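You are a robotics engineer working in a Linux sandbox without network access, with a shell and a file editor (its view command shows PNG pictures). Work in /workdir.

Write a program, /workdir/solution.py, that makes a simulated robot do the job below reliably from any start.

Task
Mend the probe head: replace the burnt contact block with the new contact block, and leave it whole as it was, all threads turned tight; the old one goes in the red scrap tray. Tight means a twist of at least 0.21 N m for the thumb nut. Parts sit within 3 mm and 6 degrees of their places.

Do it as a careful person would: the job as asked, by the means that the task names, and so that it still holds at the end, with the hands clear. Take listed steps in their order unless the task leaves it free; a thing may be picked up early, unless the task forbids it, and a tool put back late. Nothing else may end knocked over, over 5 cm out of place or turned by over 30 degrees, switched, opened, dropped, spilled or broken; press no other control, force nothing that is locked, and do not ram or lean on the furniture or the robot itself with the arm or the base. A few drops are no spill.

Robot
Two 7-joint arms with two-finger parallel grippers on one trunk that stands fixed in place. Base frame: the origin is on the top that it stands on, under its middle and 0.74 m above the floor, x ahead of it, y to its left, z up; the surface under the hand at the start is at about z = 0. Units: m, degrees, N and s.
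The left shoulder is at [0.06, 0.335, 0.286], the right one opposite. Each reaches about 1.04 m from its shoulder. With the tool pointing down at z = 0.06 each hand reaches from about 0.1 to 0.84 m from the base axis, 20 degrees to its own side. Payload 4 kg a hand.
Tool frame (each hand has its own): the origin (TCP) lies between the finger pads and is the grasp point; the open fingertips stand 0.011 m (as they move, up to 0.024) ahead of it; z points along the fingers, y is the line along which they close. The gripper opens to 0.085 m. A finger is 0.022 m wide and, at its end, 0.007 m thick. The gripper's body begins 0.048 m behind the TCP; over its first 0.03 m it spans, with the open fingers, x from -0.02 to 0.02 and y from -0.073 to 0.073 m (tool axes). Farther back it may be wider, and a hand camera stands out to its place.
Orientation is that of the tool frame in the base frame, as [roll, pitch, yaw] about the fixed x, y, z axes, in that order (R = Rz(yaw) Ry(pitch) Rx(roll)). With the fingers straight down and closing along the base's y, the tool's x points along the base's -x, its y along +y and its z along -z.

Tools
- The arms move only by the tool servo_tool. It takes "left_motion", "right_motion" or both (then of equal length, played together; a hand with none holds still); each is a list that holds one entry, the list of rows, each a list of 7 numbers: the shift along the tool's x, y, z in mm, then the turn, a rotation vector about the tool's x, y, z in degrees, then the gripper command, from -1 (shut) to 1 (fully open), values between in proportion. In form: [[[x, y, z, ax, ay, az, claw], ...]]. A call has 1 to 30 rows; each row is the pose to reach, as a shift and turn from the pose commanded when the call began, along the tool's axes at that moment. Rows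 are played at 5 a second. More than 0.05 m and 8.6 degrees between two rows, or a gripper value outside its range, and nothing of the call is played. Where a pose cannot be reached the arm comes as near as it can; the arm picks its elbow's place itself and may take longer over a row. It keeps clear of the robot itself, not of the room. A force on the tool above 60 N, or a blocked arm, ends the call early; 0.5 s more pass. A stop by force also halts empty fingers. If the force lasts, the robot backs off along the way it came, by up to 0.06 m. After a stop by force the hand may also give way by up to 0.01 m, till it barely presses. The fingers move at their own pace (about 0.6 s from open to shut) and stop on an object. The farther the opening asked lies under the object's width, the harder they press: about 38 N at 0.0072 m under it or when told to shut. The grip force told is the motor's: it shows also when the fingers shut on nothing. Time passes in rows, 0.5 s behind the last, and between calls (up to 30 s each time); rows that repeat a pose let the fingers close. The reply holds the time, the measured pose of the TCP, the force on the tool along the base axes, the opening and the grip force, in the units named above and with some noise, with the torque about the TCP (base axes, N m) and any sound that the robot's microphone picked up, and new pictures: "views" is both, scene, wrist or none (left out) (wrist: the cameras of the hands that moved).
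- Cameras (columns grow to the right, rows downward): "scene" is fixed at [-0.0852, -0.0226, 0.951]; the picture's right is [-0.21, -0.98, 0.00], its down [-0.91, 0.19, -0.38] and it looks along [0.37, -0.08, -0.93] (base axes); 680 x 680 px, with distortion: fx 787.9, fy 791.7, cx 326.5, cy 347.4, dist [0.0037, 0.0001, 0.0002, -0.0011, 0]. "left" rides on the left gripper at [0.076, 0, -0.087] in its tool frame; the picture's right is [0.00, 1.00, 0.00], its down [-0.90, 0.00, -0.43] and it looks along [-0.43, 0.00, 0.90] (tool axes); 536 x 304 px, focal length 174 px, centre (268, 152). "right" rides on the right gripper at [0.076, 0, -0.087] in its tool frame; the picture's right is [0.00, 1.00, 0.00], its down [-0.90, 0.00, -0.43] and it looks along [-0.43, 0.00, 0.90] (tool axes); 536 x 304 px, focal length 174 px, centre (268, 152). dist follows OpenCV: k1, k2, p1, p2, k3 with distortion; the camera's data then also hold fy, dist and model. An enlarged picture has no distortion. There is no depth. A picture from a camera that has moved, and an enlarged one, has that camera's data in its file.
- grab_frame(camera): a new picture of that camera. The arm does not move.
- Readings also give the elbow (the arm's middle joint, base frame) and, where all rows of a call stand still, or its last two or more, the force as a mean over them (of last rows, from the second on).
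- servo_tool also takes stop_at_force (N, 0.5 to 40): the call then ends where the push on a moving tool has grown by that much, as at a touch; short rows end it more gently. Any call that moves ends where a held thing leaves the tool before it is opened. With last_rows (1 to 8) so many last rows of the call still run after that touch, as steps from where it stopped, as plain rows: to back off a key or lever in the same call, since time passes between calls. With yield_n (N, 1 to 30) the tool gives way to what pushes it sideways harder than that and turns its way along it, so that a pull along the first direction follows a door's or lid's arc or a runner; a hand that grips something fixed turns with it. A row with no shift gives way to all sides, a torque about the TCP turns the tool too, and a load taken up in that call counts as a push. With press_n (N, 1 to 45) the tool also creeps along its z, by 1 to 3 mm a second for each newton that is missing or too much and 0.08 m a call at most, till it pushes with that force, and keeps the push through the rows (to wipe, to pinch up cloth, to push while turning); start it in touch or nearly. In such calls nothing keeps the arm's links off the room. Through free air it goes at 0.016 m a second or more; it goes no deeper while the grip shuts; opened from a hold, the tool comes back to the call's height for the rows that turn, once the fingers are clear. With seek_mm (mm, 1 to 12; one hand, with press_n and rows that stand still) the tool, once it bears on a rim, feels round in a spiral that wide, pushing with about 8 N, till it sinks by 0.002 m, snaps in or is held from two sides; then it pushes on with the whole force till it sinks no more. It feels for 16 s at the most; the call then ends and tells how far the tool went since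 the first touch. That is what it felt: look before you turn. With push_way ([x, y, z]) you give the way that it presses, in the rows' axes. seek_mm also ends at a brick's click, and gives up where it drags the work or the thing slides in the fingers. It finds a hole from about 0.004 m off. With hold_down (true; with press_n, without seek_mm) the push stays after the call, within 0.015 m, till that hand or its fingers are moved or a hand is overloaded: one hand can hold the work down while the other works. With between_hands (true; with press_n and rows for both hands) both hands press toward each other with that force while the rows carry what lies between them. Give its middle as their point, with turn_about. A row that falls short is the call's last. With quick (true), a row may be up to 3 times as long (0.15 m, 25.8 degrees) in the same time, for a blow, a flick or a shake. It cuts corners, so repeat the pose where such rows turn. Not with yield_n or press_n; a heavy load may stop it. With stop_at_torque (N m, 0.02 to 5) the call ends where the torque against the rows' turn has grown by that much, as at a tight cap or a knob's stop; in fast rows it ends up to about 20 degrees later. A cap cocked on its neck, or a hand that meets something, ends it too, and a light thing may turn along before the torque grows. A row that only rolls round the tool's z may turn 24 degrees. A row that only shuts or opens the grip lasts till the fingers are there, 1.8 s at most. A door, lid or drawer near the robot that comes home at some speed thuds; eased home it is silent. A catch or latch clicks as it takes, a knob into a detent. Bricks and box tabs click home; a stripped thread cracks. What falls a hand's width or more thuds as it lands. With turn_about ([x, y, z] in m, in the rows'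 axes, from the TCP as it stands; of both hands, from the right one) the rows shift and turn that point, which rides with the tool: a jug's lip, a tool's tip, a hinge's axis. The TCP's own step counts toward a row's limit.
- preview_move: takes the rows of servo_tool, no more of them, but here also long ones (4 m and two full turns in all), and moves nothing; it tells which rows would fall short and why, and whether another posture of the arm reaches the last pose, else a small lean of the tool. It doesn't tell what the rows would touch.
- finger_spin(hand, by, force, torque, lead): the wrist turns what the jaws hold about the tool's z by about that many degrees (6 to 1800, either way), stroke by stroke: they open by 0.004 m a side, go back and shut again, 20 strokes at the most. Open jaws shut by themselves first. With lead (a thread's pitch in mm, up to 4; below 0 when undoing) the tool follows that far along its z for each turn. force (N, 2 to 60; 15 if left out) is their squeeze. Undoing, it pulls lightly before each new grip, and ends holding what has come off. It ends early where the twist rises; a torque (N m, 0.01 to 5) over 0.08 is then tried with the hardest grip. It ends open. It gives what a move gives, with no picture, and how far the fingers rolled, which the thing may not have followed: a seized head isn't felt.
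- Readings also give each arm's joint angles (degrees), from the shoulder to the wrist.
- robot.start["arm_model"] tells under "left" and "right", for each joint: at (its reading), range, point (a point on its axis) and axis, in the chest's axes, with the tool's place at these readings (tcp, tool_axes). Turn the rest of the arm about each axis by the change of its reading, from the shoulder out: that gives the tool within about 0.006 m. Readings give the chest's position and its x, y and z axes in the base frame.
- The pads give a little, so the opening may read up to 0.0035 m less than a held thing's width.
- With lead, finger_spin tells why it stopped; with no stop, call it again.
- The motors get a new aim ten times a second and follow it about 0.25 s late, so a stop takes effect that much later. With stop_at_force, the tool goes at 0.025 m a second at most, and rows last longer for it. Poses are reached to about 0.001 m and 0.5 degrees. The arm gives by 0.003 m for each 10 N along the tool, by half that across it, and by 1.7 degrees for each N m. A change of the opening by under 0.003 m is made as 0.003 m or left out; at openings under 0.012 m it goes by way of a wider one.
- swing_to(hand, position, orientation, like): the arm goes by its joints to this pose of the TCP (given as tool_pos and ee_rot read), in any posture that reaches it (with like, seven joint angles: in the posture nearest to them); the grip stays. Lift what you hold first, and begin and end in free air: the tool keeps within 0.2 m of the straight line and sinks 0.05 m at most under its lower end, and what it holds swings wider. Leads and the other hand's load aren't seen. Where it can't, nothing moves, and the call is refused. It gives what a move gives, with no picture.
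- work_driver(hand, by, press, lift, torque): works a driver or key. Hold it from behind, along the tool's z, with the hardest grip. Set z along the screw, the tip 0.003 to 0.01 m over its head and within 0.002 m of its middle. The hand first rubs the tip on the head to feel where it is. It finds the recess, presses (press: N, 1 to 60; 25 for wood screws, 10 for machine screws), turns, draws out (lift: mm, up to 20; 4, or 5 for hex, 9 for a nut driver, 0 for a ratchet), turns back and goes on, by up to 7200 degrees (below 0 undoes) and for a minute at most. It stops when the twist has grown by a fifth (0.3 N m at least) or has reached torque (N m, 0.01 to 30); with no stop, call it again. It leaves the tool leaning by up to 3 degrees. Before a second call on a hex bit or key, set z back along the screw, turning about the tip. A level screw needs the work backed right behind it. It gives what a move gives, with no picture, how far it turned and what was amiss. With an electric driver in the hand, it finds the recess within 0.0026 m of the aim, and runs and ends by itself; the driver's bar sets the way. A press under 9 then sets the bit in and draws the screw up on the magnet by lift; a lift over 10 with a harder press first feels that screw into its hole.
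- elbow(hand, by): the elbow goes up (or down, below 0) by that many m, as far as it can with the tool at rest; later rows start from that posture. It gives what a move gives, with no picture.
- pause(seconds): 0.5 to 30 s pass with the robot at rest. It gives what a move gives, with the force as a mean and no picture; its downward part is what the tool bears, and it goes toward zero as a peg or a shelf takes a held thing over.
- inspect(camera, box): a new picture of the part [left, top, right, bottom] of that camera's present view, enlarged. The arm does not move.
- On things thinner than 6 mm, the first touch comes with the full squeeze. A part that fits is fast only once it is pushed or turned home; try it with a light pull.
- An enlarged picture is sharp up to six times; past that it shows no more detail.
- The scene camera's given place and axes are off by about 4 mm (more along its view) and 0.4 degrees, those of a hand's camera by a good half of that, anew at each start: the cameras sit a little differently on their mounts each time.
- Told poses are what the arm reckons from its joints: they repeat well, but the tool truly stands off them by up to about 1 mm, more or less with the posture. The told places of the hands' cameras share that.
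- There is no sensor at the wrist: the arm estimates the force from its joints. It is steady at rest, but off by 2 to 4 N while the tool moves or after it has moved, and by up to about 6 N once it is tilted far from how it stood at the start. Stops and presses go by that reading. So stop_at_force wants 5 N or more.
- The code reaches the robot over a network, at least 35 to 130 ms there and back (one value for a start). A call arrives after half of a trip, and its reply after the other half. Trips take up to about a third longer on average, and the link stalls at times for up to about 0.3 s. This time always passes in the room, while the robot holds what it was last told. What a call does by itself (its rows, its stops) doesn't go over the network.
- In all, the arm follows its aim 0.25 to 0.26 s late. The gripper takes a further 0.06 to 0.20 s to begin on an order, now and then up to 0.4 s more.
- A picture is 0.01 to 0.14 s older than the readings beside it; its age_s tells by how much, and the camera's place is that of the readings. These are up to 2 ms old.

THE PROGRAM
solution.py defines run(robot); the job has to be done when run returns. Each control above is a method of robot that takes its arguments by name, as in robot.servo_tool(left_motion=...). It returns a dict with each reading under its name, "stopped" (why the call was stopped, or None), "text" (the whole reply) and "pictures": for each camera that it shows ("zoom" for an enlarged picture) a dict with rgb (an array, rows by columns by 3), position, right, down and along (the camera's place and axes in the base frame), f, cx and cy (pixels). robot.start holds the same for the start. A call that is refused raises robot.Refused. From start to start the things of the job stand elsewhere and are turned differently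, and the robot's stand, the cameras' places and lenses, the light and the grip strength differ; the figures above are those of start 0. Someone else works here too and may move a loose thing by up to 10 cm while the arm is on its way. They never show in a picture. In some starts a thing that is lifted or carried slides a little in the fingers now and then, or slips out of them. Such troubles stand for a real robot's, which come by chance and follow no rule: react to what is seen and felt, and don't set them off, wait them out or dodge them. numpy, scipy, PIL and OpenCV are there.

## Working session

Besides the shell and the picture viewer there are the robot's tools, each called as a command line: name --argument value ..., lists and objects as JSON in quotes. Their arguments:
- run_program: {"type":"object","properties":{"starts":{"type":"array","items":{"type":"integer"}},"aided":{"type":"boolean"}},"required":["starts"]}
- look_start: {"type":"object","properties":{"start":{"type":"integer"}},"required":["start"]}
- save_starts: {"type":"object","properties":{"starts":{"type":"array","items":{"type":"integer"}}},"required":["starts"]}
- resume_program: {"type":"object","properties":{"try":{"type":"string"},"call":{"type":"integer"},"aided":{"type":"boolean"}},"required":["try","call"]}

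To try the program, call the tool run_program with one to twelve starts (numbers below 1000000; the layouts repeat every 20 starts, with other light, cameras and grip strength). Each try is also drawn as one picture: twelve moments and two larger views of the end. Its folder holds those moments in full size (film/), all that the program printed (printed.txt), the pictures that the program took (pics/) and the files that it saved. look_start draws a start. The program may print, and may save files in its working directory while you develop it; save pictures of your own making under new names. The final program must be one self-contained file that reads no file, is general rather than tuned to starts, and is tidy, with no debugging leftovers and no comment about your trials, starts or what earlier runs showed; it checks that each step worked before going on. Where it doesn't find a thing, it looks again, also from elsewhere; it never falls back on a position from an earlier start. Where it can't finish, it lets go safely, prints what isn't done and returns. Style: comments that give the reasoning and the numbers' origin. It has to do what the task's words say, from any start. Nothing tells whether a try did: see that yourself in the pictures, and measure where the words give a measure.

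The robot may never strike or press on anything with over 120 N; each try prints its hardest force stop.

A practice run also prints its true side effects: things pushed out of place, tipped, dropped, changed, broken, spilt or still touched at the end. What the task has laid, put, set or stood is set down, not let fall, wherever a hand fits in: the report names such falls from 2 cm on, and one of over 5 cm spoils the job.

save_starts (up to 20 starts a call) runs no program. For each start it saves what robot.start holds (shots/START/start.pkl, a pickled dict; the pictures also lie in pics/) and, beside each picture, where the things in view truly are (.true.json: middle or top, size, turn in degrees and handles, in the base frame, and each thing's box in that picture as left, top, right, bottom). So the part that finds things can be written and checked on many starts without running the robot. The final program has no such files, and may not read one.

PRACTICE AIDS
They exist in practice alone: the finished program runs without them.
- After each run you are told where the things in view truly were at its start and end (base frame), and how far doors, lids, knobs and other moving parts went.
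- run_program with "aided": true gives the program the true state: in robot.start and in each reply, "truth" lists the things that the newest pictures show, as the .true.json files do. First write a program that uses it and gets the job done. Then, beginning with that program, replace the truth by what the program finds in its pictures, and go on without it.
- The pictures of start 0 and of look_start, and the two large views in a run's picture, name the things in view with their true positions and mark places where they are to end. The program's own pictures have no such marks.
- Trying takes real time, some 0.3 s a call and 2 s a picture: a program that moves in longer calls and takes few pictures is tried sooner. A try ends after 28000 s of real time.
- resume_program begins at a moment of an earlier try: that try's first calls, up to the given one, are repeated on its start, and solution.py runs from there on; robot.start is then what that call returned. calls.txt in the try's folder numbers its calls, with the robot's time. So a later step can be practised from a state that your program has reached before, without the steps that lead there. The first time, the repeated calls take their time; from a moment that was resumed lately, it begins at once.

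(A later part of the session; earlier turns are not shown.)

```bash
cd /workdir && sed -n 305,640p dev/p2.py
```

```text
    def feasible(self, first, last, gap, boxes, margin):
        """Whether the hand can travel to the first pose and go straight on to the last."""
        between = [shifted(first, by) for by in np.linspace(0, last[:3, 3] - first[:3, 3], 8)]
        return (self.hand.spans(first) and self.hand.spans(last) and self.wrist_off_walls(last)
                and self.from_other_hand(last[:3, 3]) > 0.13
                and all(self.room(boxes, T, gap) > margin for T in reversed(between))
                and self.hand.can_reach(self.route(first), last, gap))

    def use(self, arm):
        """Work with this arm; the other parks above the leaflet's height, out of its way."""
        if arm is self.hand:
            return
        spots = self.bench.cells[::4, ::4].reshape(-1, 3) + HIGH * UP
        places = [part.pose[:2, 3] for part in (*self.parts, self.tray) if part.pose is not None]
        swept = np.linspace(self.other.shoulder[:2], [*places, self.other.pose[:2, 3]], 12)
        distance = norm(spots[:, None, :2] - swept.reshape(-1, 2), axis=2).min(1)
        out = spots - self.hand.shoulder
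        cost = (5 * self.crowding(spots) - distance.clip(0, 0.4) + 0.1 * norm(out, axis=1)
                + (out[:, 0] < 0.1) + (norm(out, axis=1) > 0.5))  # its reach at this height
        self.hand.jaws(WIDE)
        self.hand.rise(0.2)
        self.travel(self.hand.down(spots[cost.argmin()]))
        self.hand, self.other = self.other, self.hand
        if self.hand.contorted():
            self.hand.unwind()

    # -------- looking

    def close_up(self, part, rough, slack):
        """A Sighting of the part from where the hand is."""
        margin = np.array(list(product((-slack, slack), repeat=3))) / 2
        view = self.hand.look((apply(rough, part.shape.corners)[:, None] + margin).reshape(-1, 3))
        return Sighting(self.without_twin(view, part), part.shape, rough, slack)

    def without_twin(self, view, part):
        """Mask the other nut, so that it is not taken for this one."""
        view.hidden |= view.cover([apply(twin.pose, 1.3 * NUT.corners) for twin in self.nuts
                                   if part.shape is NUT and twin is not part
                                   and twin.pose is not None])
        return view

    def measure(self, part, rough, spread):
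        """The part's pose from one close-up, where it is known but for this spread."""
        sighting = self.close_up(part, rough, 0.015)
        leans = (0, 20, -20) if spread[3] > 1 else (0,)
        fits = [fit([sighting], [rough @ pose(turn=(*lean, yaw)) for yaw in (0, 10, -10)], spread)
                for lean in product(leans, leans)]
        # One view tells a lean poorly, so a leaning fit has to be clearly the better.
        agreement, T = max(fits, key=lambda f: f[0] - 0.002 * tilt_of(inv(rough) @ f[1]))
        if agreement < 0.4:
            raise Trouble(f"the {part.name} does not show where it should be")
        return T

    def still_there(self, part):
        sighting = self.close_up(part, part.pose, 0.025)
        return len(sighting.outline) > 20 and np.mean(sighting.misfit(part.pose, False) < 5) > 0.9

    def viewpoints(self, point, shape, twist):
        """Two tool poses side by side that see the point, from as nearly overhead as may be."""
        boxes = self.obstacles()
        stands = ((0.03, 0), (0.09, 0), (-0.03, 0), (0.14, 30), (-0.1, -15))
        for (back, tilt), higher, turn in product(stands, (0, 0.07), (0, 50, -50, 110, -110)):
            T = self.hand.down(np.r_[point[:2], 0.095 + shape.radius + higher], twist + turn)
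            pair = [T @ pose((-back, y, 0), (0, tilt, 0)) for y in (-0.04, 0.04)]
            if self.feasible(*pair, WIDE, boxes, 0.01):
                return pair
        return []

    def examine(self, part, guess, twist):
        """(agreement, pose) of the part near the guess, lying any way up, from two viewpoints."""
        sightings = []
        for viewpoint in self.viewpoints(guess[:3, 3], part.shape, twist):
            self.travel(viewpoint)
            blobs = self.without_twin(self.hand.look(), part).blobs(part.shape, guess[2, 3])
            near = sorted((T for _, T in blobs if apart(T, guess) < 0.045),
                          key=lambda T: apart(T, guess))
            if not near:
                break
            sightings.append(self.close_up(part, near[0], 0.025))
        if sum(len(s.outline) > 20 for s in sightings) < 2:
            return 0.0, None
        starts = [level(crossing(sightings), yaw) for yaw in range(0, 360, 25)]
        ways = [((0, 0, 0), 0.001)] + [(rest, 10) for rest in part.shape.rests]  # level, or not
        fits = [fit(sightings, [T @ pose(turn=rest) for T in starts], (10, 10, 10, lean, lean, 20))
                for rest, lean in ways]
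        # Nothing floats above the head, or sinks into the mat by more than the camera's error.
        lowest = -0.008 if self.hand is self.main else -0.014
        fits = [(agreement * (lowest < part.shape.foot(T) < 0.065), T) for agreement, T in fits]
        # Between fits that are about as good, things lie flat, and on the mat.
        agreement, T = max(fits, key=lambda f: f[0] + 0.04 * (abs(wrap(tilt_of(f[1]), 180)) < 2)
                           + 0.03 * (abs(part.shape.foot(f[1])) < 0.0025))
        # The plate's sides look alike: its top is the one that faces up, or the way it leant.
        if part is self.plate and T[:3, 2] @ (guess[:3, 2] + UP) < 0:
            T = T @ pose(turn=(180, 0, 0))
        # Fits are good to 1 mm and 3 degrees, and to twice that for small parts down on the mat.
        # What is that near to level, or to the mat, is so.
        if tilt_of(T) < (4 if T[2, 3] > 0.03 or part is self.plate else 7):
            T = level(T[:3, 3], bearing(T[:, 0]))
        foot = part.shape.foot(T)
        return agreement, shifted(T, -foot * UP) if foot < 0.0025 else T

    def guesses(self, part):
        """Rough poses for the part: where it was, what shows from here, then from all about."""
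        last = self.hand.pose if part.pose is None else part.pose
        tried = [] if part.pose is None else [part.pose]
        yield from list(tried)
        posts = [self.hand.down(apply(level(self.hand.shoulder * [1, 1, 0], azimuth), (r, 0, 0.24)))
                 for r in (0.36, 0.56) for azimuth in range(-75, 76, 30)]
        posts = [T for T in posts if self.crowding(T[:3, 3]) == 0]
        for post in [None, *sorted(posts, key=lambda T: apart(T, last))]:
            if post is not None:
                if not self.feasible(post, post, WIDE, self.obstacles(), 0.02):
                    continue
                self.travel(post)
            views = [self.without_twin(v, part) for v in (self.hand.look(), self.scene.whole())]
            for T in self.bench.candidates(views, part.shape)[:3]:
                if all(norm((T - old)[:2, 3]) > 0.03 for old in tried):
                    tried.append(T)
                    yield T

    def identify(self, part, guess):
        """The part's pose if it is near the guess; a doubtful look is repeated from elsewhere."""
        best, found = 0.0, None
        for twist in (0, 100, -100):
            agreement, T = self.examine(part, guess, twist)
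            if agreement > best:
                best, found = agreement, T
            if best > 0.7:
                break
        return found if best > 0.55 else None

    def locate(self, part):
        for guess in self.guesses(part):
            found = self.identify(part, guess)
            if found is not None:
                part.pose = found
                return
        raise OutOfReach(f"the {part.name} is nowhere to be seen")

    # -------- picking up and setting down

    def grasps(self, part):
        """(cost, Grasp) for each way to take the part as it lies.

        The tool can lay a part down at tilts from -30 (the camera nears the mat) to 60
        (the wrist does).  So picking at one tilt and laying at another turns the part
        by up to 90 degrees; lean is what it then still lacks to stand upright.  From
        15 degrees it settles by itself, from 90 it takes another turn.
        """
        view = self.hand.look()
        white = view.mask("white")
        for (faces, width, deepest, reluctance), side, lean, tilt in product(
                part.shape.grips, (90, -90), (0, 15, -15, 90, -90, 180), range(-30, 61, 15)):
            pitched = faces @ level((0, 0, 0), side) @ pose(turn=(0, 180 + lean + tilt, 0))
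            slope, slant = abs((part.pose @ pitched)[2, 1]), 180 - tilt_of(part.pose @ pitched)
            if slope > 0.8 or slant > 63:  # a finger, or the wrist, would meet the mat
                continue
            # The tips pass the middle of the gripped faces by depth, off centre by aside.
            for depth, aside in product((8.5, 5.5, 2.5), (0, 6, -6)):
                tips = pitched @ pose((aside * MM, 0, depth * MM))
                pad = apply(tips, np.vstack([rect(22, 0, 0), rect(22, 0, -30)]))
                hold = inv(tips @ pose((0, 0, -fingertip(width) * MM)))
                laid = down((0, 0, 0), 0, tilt) @ hold
                square = lean == tilt == aside == 0 and reluctance < 100
                # For a full hold on the thin plate, the tips may stand 3 mm under it.
                under = part.shape.foot(laid) - apply(laid, pad)[:, 2].min()
                if apply(inv(faces), pad)[:, 2].min() < -deepest or under > 0.003 * square:
                    continue
                T = part.pose @ inv(hold)
                tries = sum(apart(T, old) < 0.02 and abs(T[:3, 1] @ old[:3, 1]) > 0.9
                            for old in self.tried)
                # The white boards on the mat are 6 mm high: a finger that meets one grips askew.
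                swept = apply(part.pose @ tips, np.vstack([rect(22, width / MM + more, 0)
                                                           for more in (8, 32)]))
                on_board = (swept[:, 2] < 0.01) & view.shows(white, swept)
                # Best is a deep, square grip from straight above that has not failed yet.
                cost = (reluctance + 60 * (not square) + 2 * abs(lean) + 0.3 * abs(tilt)
                        + 0.5 * slant + 50 * slope - 5 * depth + abs(aside) + 60 * tries ** 2
                        + 250 * on_board.any() + 0.1 * abs(self.hand.twist(T)))
                yield cost, Grasp(hold, width, tilt, square)

    def plan_pick(self, part):
        """(grasp, tool pose above it, tool pose at it, opening) for the best feasible grasp."""
        # In a tight spot the jaws open less.  For a part that has come to rest against the
        # leaflet, as a last resort its margin goes too: the hand descends by feel.
        ways = [(0, 0.018, self.obstacles(part)), (20, 0.008, self.obstacles(part)),
                (300, 0.008, self.obstacles(part, leaflet_margin=-0.003))]
        options = [(cost + extra, grasp, grasp.width + spare, boxes)
                   for cost, grasp in self.grasps(part) for extra, spare, boxes in ways]
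        for _, grasp, gap, boxes in sorted(options, key=lambda option: option[0]):
            T = part.pose @ inv(grasp.hold)
            back = UP - T[2, 1] * T[:3, 1]  # upward, but along the pads
            above = shifted(T, back * max(0.035, 0.1 - T[2, 3]) / back[2])
            fits_shut = self.room(boxes, T, grasp.width) > -0.0005
            if fits_shut and self.feasible(above, T, gap, boxes, 0):
                return grasp, above, T, gap
        raise OutOfReach(f"the {self.hand.side} hand cannot get at the {part.name}")

    def close_on(self, part, T, width):
        """Go down to T by feel, shut the jaws and check what they hold."""
        touched = self.hand.play([T], 0.005, stop_at_force=TOUCH + 2)
        if apart(self.hand.pose, T) > 0.005:
            raise Trouble(f"the fingers did not get down to the {part.name}")
        if touched:
            self.hand.play([shifted(self.hand.aim, 0.0015 * UP)])  # a low ledge: grip just above
        self.held = part
        self.hand.jaws(0)
        if abs(self.hand.gap - width) > 0.0045:  # the pads give by up to 0.0035
            self.hand.jaws(max(self.hand.gap, width) + 0.008)
            raise Trouble(f"the jaws missed the {part.name}")

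    def pick(self, part):
        grasp, above, T, gap = self.plan_pick(part)
        self.hand.jaws(gap)
        self.travel(above)
        if not self.still_there(part):
            raise Trouble(f"the {part.name} has been moved")
        self.tried.append(T)
        self.close_on(part, T, grasp.width)
        self.grasp = grasp

    def carried(self, part, T):
        """The tool pose over T at which the held part clears everything on the mat."""
        return shifted(T, (CLEAR - part.shape.foot(T @ self.grasp.hold)) * UP)

    def holding(self):
        return self.grasp is not None and self.hand.gap > 0.004

    def check_hold(self, part):
        if abs(self.hand.gap - self.grasp.width) > 0.0045:
            if part.shape.foot(self.hand.pose @ self.grasp.hold) < CLEAR - 0.005:
                self.let_go(part)  # this low, the jaws may have shut on another part
            raise Trouble(f"the {part.name} has slipped")

    def lift(self, part):
        self.hand.go(self.carried(part, self.hand.aim), step=0.008)
        self.check_hold(part)

    def touch_down(self, part, T):
        """Lower the held part till it bears on something; how far above T that is."""
        touched = self.hand.play([shifted(T, -0.008 * UP)], 0.002, stop_at_force=TOUCH)
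        self.check_hold(part)
        if not touched and self.hand.lift < TOUCH:
            raise Trouble(f"there is nothing under the {part.name}")
        return self.hand.pose[2, 3] - T[2, 3]

    def let_go(self, part):
        part.pose, self.grasp = self.hand.pose @ self.grasp.hold, None
        self.hand.jaws(self.hand.gap + 0.012)
        self.hand.rise(0.1)

    def set_down(self, part, T):
        """From above T, set the held part on what is there; it may have slid by 0.015 m."""
        self.hand.play([shifted(T, 0.018 * UP)], 0.005, stop_at_force=TOUCH)
        if self.touch_down(part, T) > 0.015:
            raise Trouble(f"something lies where the {part.name} was to go")
        self.let_go(part)

    def lay_down(self, part):
        """Lay the held part on the nearest roomy patch of bare mat, as upright as it goes."""
        views, cells = (self.hand.look(), self.scene.whole()), self.bench.cells
        bare = np.any([view.shows(view.mask("mat"), cells) for view in views], axis=0)
        free = ndimage.distance_transform_edt(ndimage.binary_closing(bare)) * Bench.CELL
        for near in self.parts:  # the fingers will need room round the other parts too
            if near is not part and near.pose is not None:
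                around = box(near.pose, near.shape.corners, 0.02)
                free = np.minimum(free, clearance([around], cells))
        tilt, boxes = self.grasp.tilt, self.obstacles(but=part)
        # Righting a part takes a tilted hand.  That needs more mat, and reaches best when it
        # lies across the arm; after an edgewise grip, the next one is a quarter turn on.
        righting = abs(tilt) > 15 or tilt_of(self.grasp.hold) < 145
        need = max(part.shape.radius + 0.025, 0.095 * righting)
        twists = (90, -90, 0) if righting and abs(self.grasp.hold[1, 2]) < 0.5 else (0, 60, -60)
        # The other arm should reach the place too, and has to if the part is meant for it.
        beyond_other = abs(norm(cells[..., :2] - self.other.shoulder[:2], axis=-1) - 0.48) - 0.17
        cost = (norm(cells[..., :2] - self.hand.pose[:2, 3], axis=-1) + 30 * (need - free).clip(0)
                + 15 * self.crowding(cells)
                + (15 if self.other is self.main else 3) * beyond_other.clip(0))
        for old in self.tried:  # where the part has lain already, it would fare no better
            cost += 0.2 * (norm(cells[..., :2] - old[:2, 3], axis=-1) < 0.04)
        # Held on edge, the plate is leant well past its balance, so that it settles top up.
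        roll = -40 * round(self.grasp.hold[1, 2]) * (part is self.plate)
        for _ in range(20):
            spot = cells.reshape(-1, 3)[cost.argmin()]
            for twist in twists:
                T = self.hand.down(spot, twist, tilt) @ pose(turn=(roll, 0, 0))
                laid = T @ self.grasp.hold
                T = shifted(T, spot - (*laid[:2, 3], part.shape.foot(laid)))
                outline = apply(T @ self.grasp.hold, part.shape.corners)[:, :2]
                if outside(outline, cells[free <= 0][:, :2]).min() > 0.005 and self.feasible(
                        self.carried(part, T), T, self.hand.gap + 0.012, boxes, -MM):
                    self.travel(self.carried(part, T))
                    self.set_down(part, T)
                    return
            cost[norm(cells - spot, axis=-1) < 0.04] = np.inf
        raise Trouble(f"there is no room to lay the {part.name} down")

    def free_hand(self):
        """Lay down what is still carried, or note about where it fell; open and draw back."""
        part = self.held
        for _ in range(3):
            if self.holding():
                self.grasp = self.grasp._replace(width=self.hand.gap)
                try:
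                    self.lift(part)
                    self.lay_down(part)
                except self.troubles as trouble:
                    print(f"  {trouble}")
        if self.holding():  # no better place was found: straight down, by touch
            self.hand.play([shifted(self.hand.aim, -self.hand.aim[2, 3] * UP)], 0.003,
                           stop_at_force=TOUCH)
            self.let_go(part)
        if self.grasp is not None:
            part.pose, self.grasp = level((*self.hand.pose[:2, 3], 0.02)), None
        if self.hand.claw == -1:
            self.hand.jaws(self.hand.gap + 0.012)
        self.hand.rise(0.1)


# ---------------------------------------------------------------- the job

NUT_GRASP = Grasp(pose((0, 0, 0.018), (180, 0, 0)), 0.027, 0, True)  # pads on the whole disc
LEAD = MM / 360     # the studs' thread: 1 mm a turn


class Job(Handler):
    def __init__(self, robot):
        super().__init__(robot)

        def strain(arm):
            # An arm works best 0.48 m out.  The head has to lie within 0.14 of that, whereas
            # the other arm can help with the tray and the new block.
            off = [0 if part.pose is None else abs(norm(part.pose[:2, 3] - arm.shoulder[:2]) - 0.48)
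                   for part in (self.plate, self.new, self.tray)]
            return max(off[0], 0.14), max(off[0] + 0.08, *off[1:])
```

```bash
cd /workdir && cat runs/048_start2001/printed.txt; ls runs/048_start2001; awk '$2>380 && $2<640' runs/048_start2001/calls.txt | awk '{print $1,$2,$4}' | uniq -f2 -c | head -150
```

```text
Done: find the probe head
Done: find the new block
Done: take off the first thumb nut
Done: take off the second thumb nut
  there is no room to lay the clamp plate down
  there is no room to lay the clamp plate down
  there is no room to lay the clamp plate down
  there is no room to lay the clamp plate down
  there is no room to lay the clamp plate down
  there is no room to lay the clamp plate down
  there is no room to lay the clamp plate down
  there is no room to lay the clamp plate down
Done: take off the clamp plate
Done: put the burnt block in the tray
Done: fit the new block
Done: fit the clamp plate
Done: screw on the first thumb nut
Done: screw on the second thumb nut
Done: turn both nuts tight
Done: check the result
calls.txt
film
film.png
pics
printed.txt
solution.py
      5 183 381.4 servo_tool
      1 188 392.1 inspect
      7 189 393.2 servo_tool
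      1 196 411.2 inspect
      7 197 412.3 servo_tool
      1 204 430.5 inspect
      7 205 431.6 servo_tool
      1 212 451.9 inspect
      5 213 453.0 servo_tool
      2 218 463.3 grab_frame
      1 220 463.7 preview_move
      6 221 467.4 servo_tool
      1 227 477.1 preview_move
      1 228 478.5 servo_tool
      1 229 478.6 grab_frame
      1 230 478.7 inspect
      1 231 480.6 servo_tool
      1 232 480.7 grab_frame
      1 233 480.8 inspect
      1 234 484.3 preview_move
      1 235 486.7 servo_tool
      1 236 486.8 grab_frame
      1 237 487.0 inspect
      1 238 488.8 servo_tool
      1 239 488.9 grab_frame
      1 240 489.1 inspect
      1 241 491.4 grab_frame
      1 242 491.9 preview_move
      2 243 493.2 servo_tool
      1 245 495.3 inspect
      3 246 498.0 servo_tool
      2 249 501.1 grab_frame
      1 251 501.5 preview_move
      1 252 502.6 servo_tool
      2 253 502.8 grab_frame
      1 255 503.2 preview_move
      1 256 504.3 servo_tool
      2 257 504.4 grab_frame
      1 259 504.9 preview_move
      1 260 506.0 servo_tool
      2 261 506.1 grab_frame
      1 263 506.5 preview_move
      4 264 510.0 servo_tool
      1 268 513.8 preview_move
      1 269 515.8 servo_tool
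      1 270 515.9 grab_frame
      1 271 516.0 inspect
      1 272 517.9 servo_tool
      1 273 518.0 grab_frame
      1 274 518.1 inspect
      1 275 520.4 grab_frame
      1 276 521.1 preview_move
      2 277 522.1 servo_tool
      1 279 524.2 inspect
      3 280 526.9 servo_tool
      2 283 530.5 grab_frame
      1 285 530.9 preview_move
      1 286 532.0 servo_tool
      2 287 532.2 grab_frame
      1 289 532.6 preview_move
      1 290 533.7 servo_tool
      2 291 533.8 grab_frame
      1 293 534.3 preview_move
      1 294 535.4 servo_tool
      2 295 535.5 grab_frame
      1 297 535.9 preview_move
      4 298 539.5 servo_tool
      1 302 542.8 preview_move
      1 303 544.8 servo_tool
      1 304 544.9 grab_frame
      1 305 545.1 inspect
      1 306 546.9 servo_tool
      1 307 547.0 grab_frame
      1 308 547.2 inspect
      1 309 549.8 grab_frame
      1 310 550.4 preview_move
      2 311 551.6 servo_tool
      1 313 553.9 inspect
      3 314 556.6 servo_tool
      2 317 560.0 grab_frame
      1 319 560.4 preview_move
      6 320 562.3 servo_tool
      1 326 571.9 preview_move
      1 327 574.1 servo_tool
      1 328 574.2 grab_frame
      1 329 574.4 inspect
      1 330 576.2 servo_tool
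      1 331 576.3 grab_frame
      1 332 576.5 inspect
      1 333 579.0 preview_move
      1 334 582.0 servo_tool
      1 335 582.1 grab_frame
      1 336 582.3 preview_move
      1 337 585.7 servo_tool
      1 338 585.8 grab_frame
      1 339 586.0 preview_move
      1 340 591.8 servo_tool
      3 341 591.9 grab_frame
      1 344 592.3 preview_move
      1 345 595.9 servo_tool
      1 346 596.0 grab_frame
      1 347 596.2 inspect
      1 348 598.0 servo_tool
      1 349 598.1 grab_frame
      1 350 598.3 inspect
      1 351 598.9 preview_move
      1 352 602.5 servo_tool
      1 353 602.6 grab_frame
      1 354 602.8 inspect
      1 355 604.6 servo_tool
      1 356 604.7 grab_frame
      1 357 604.9 inspect
      1 358 610.8 grab_frame
      1 359 611.1 preview_move
      2 360 612.5 servo_tool
      1 362 614.3 inspect
      3 363 616.7 servo_tool
      1 366 620.0 preview_move
      1 367 623.0 servo_tool
      1 368 623.1 inspect
      5 369 626.0 servo_tool
      1 374 632.9 preview_move
      1 375 634.9 servo_tool
      1 376 635.0 grab_frame
      1 377 635.1 inspect
      1 378 637.0 servo_tool
      1 379 637.1 grab_frame
      1 380 637.2 inspect
```

View /workdir/runs/048_start2001/film.png

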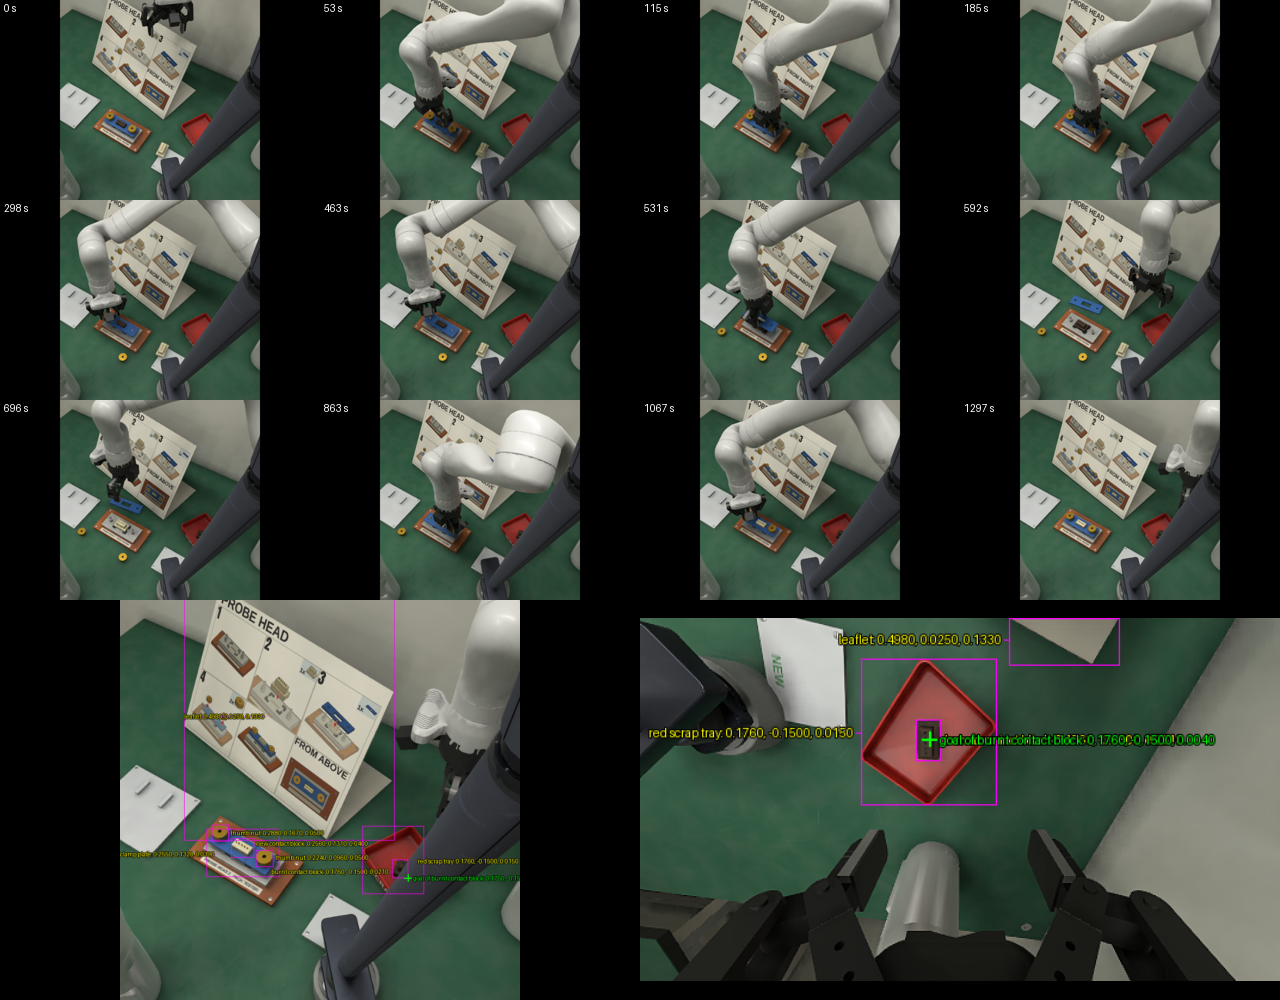

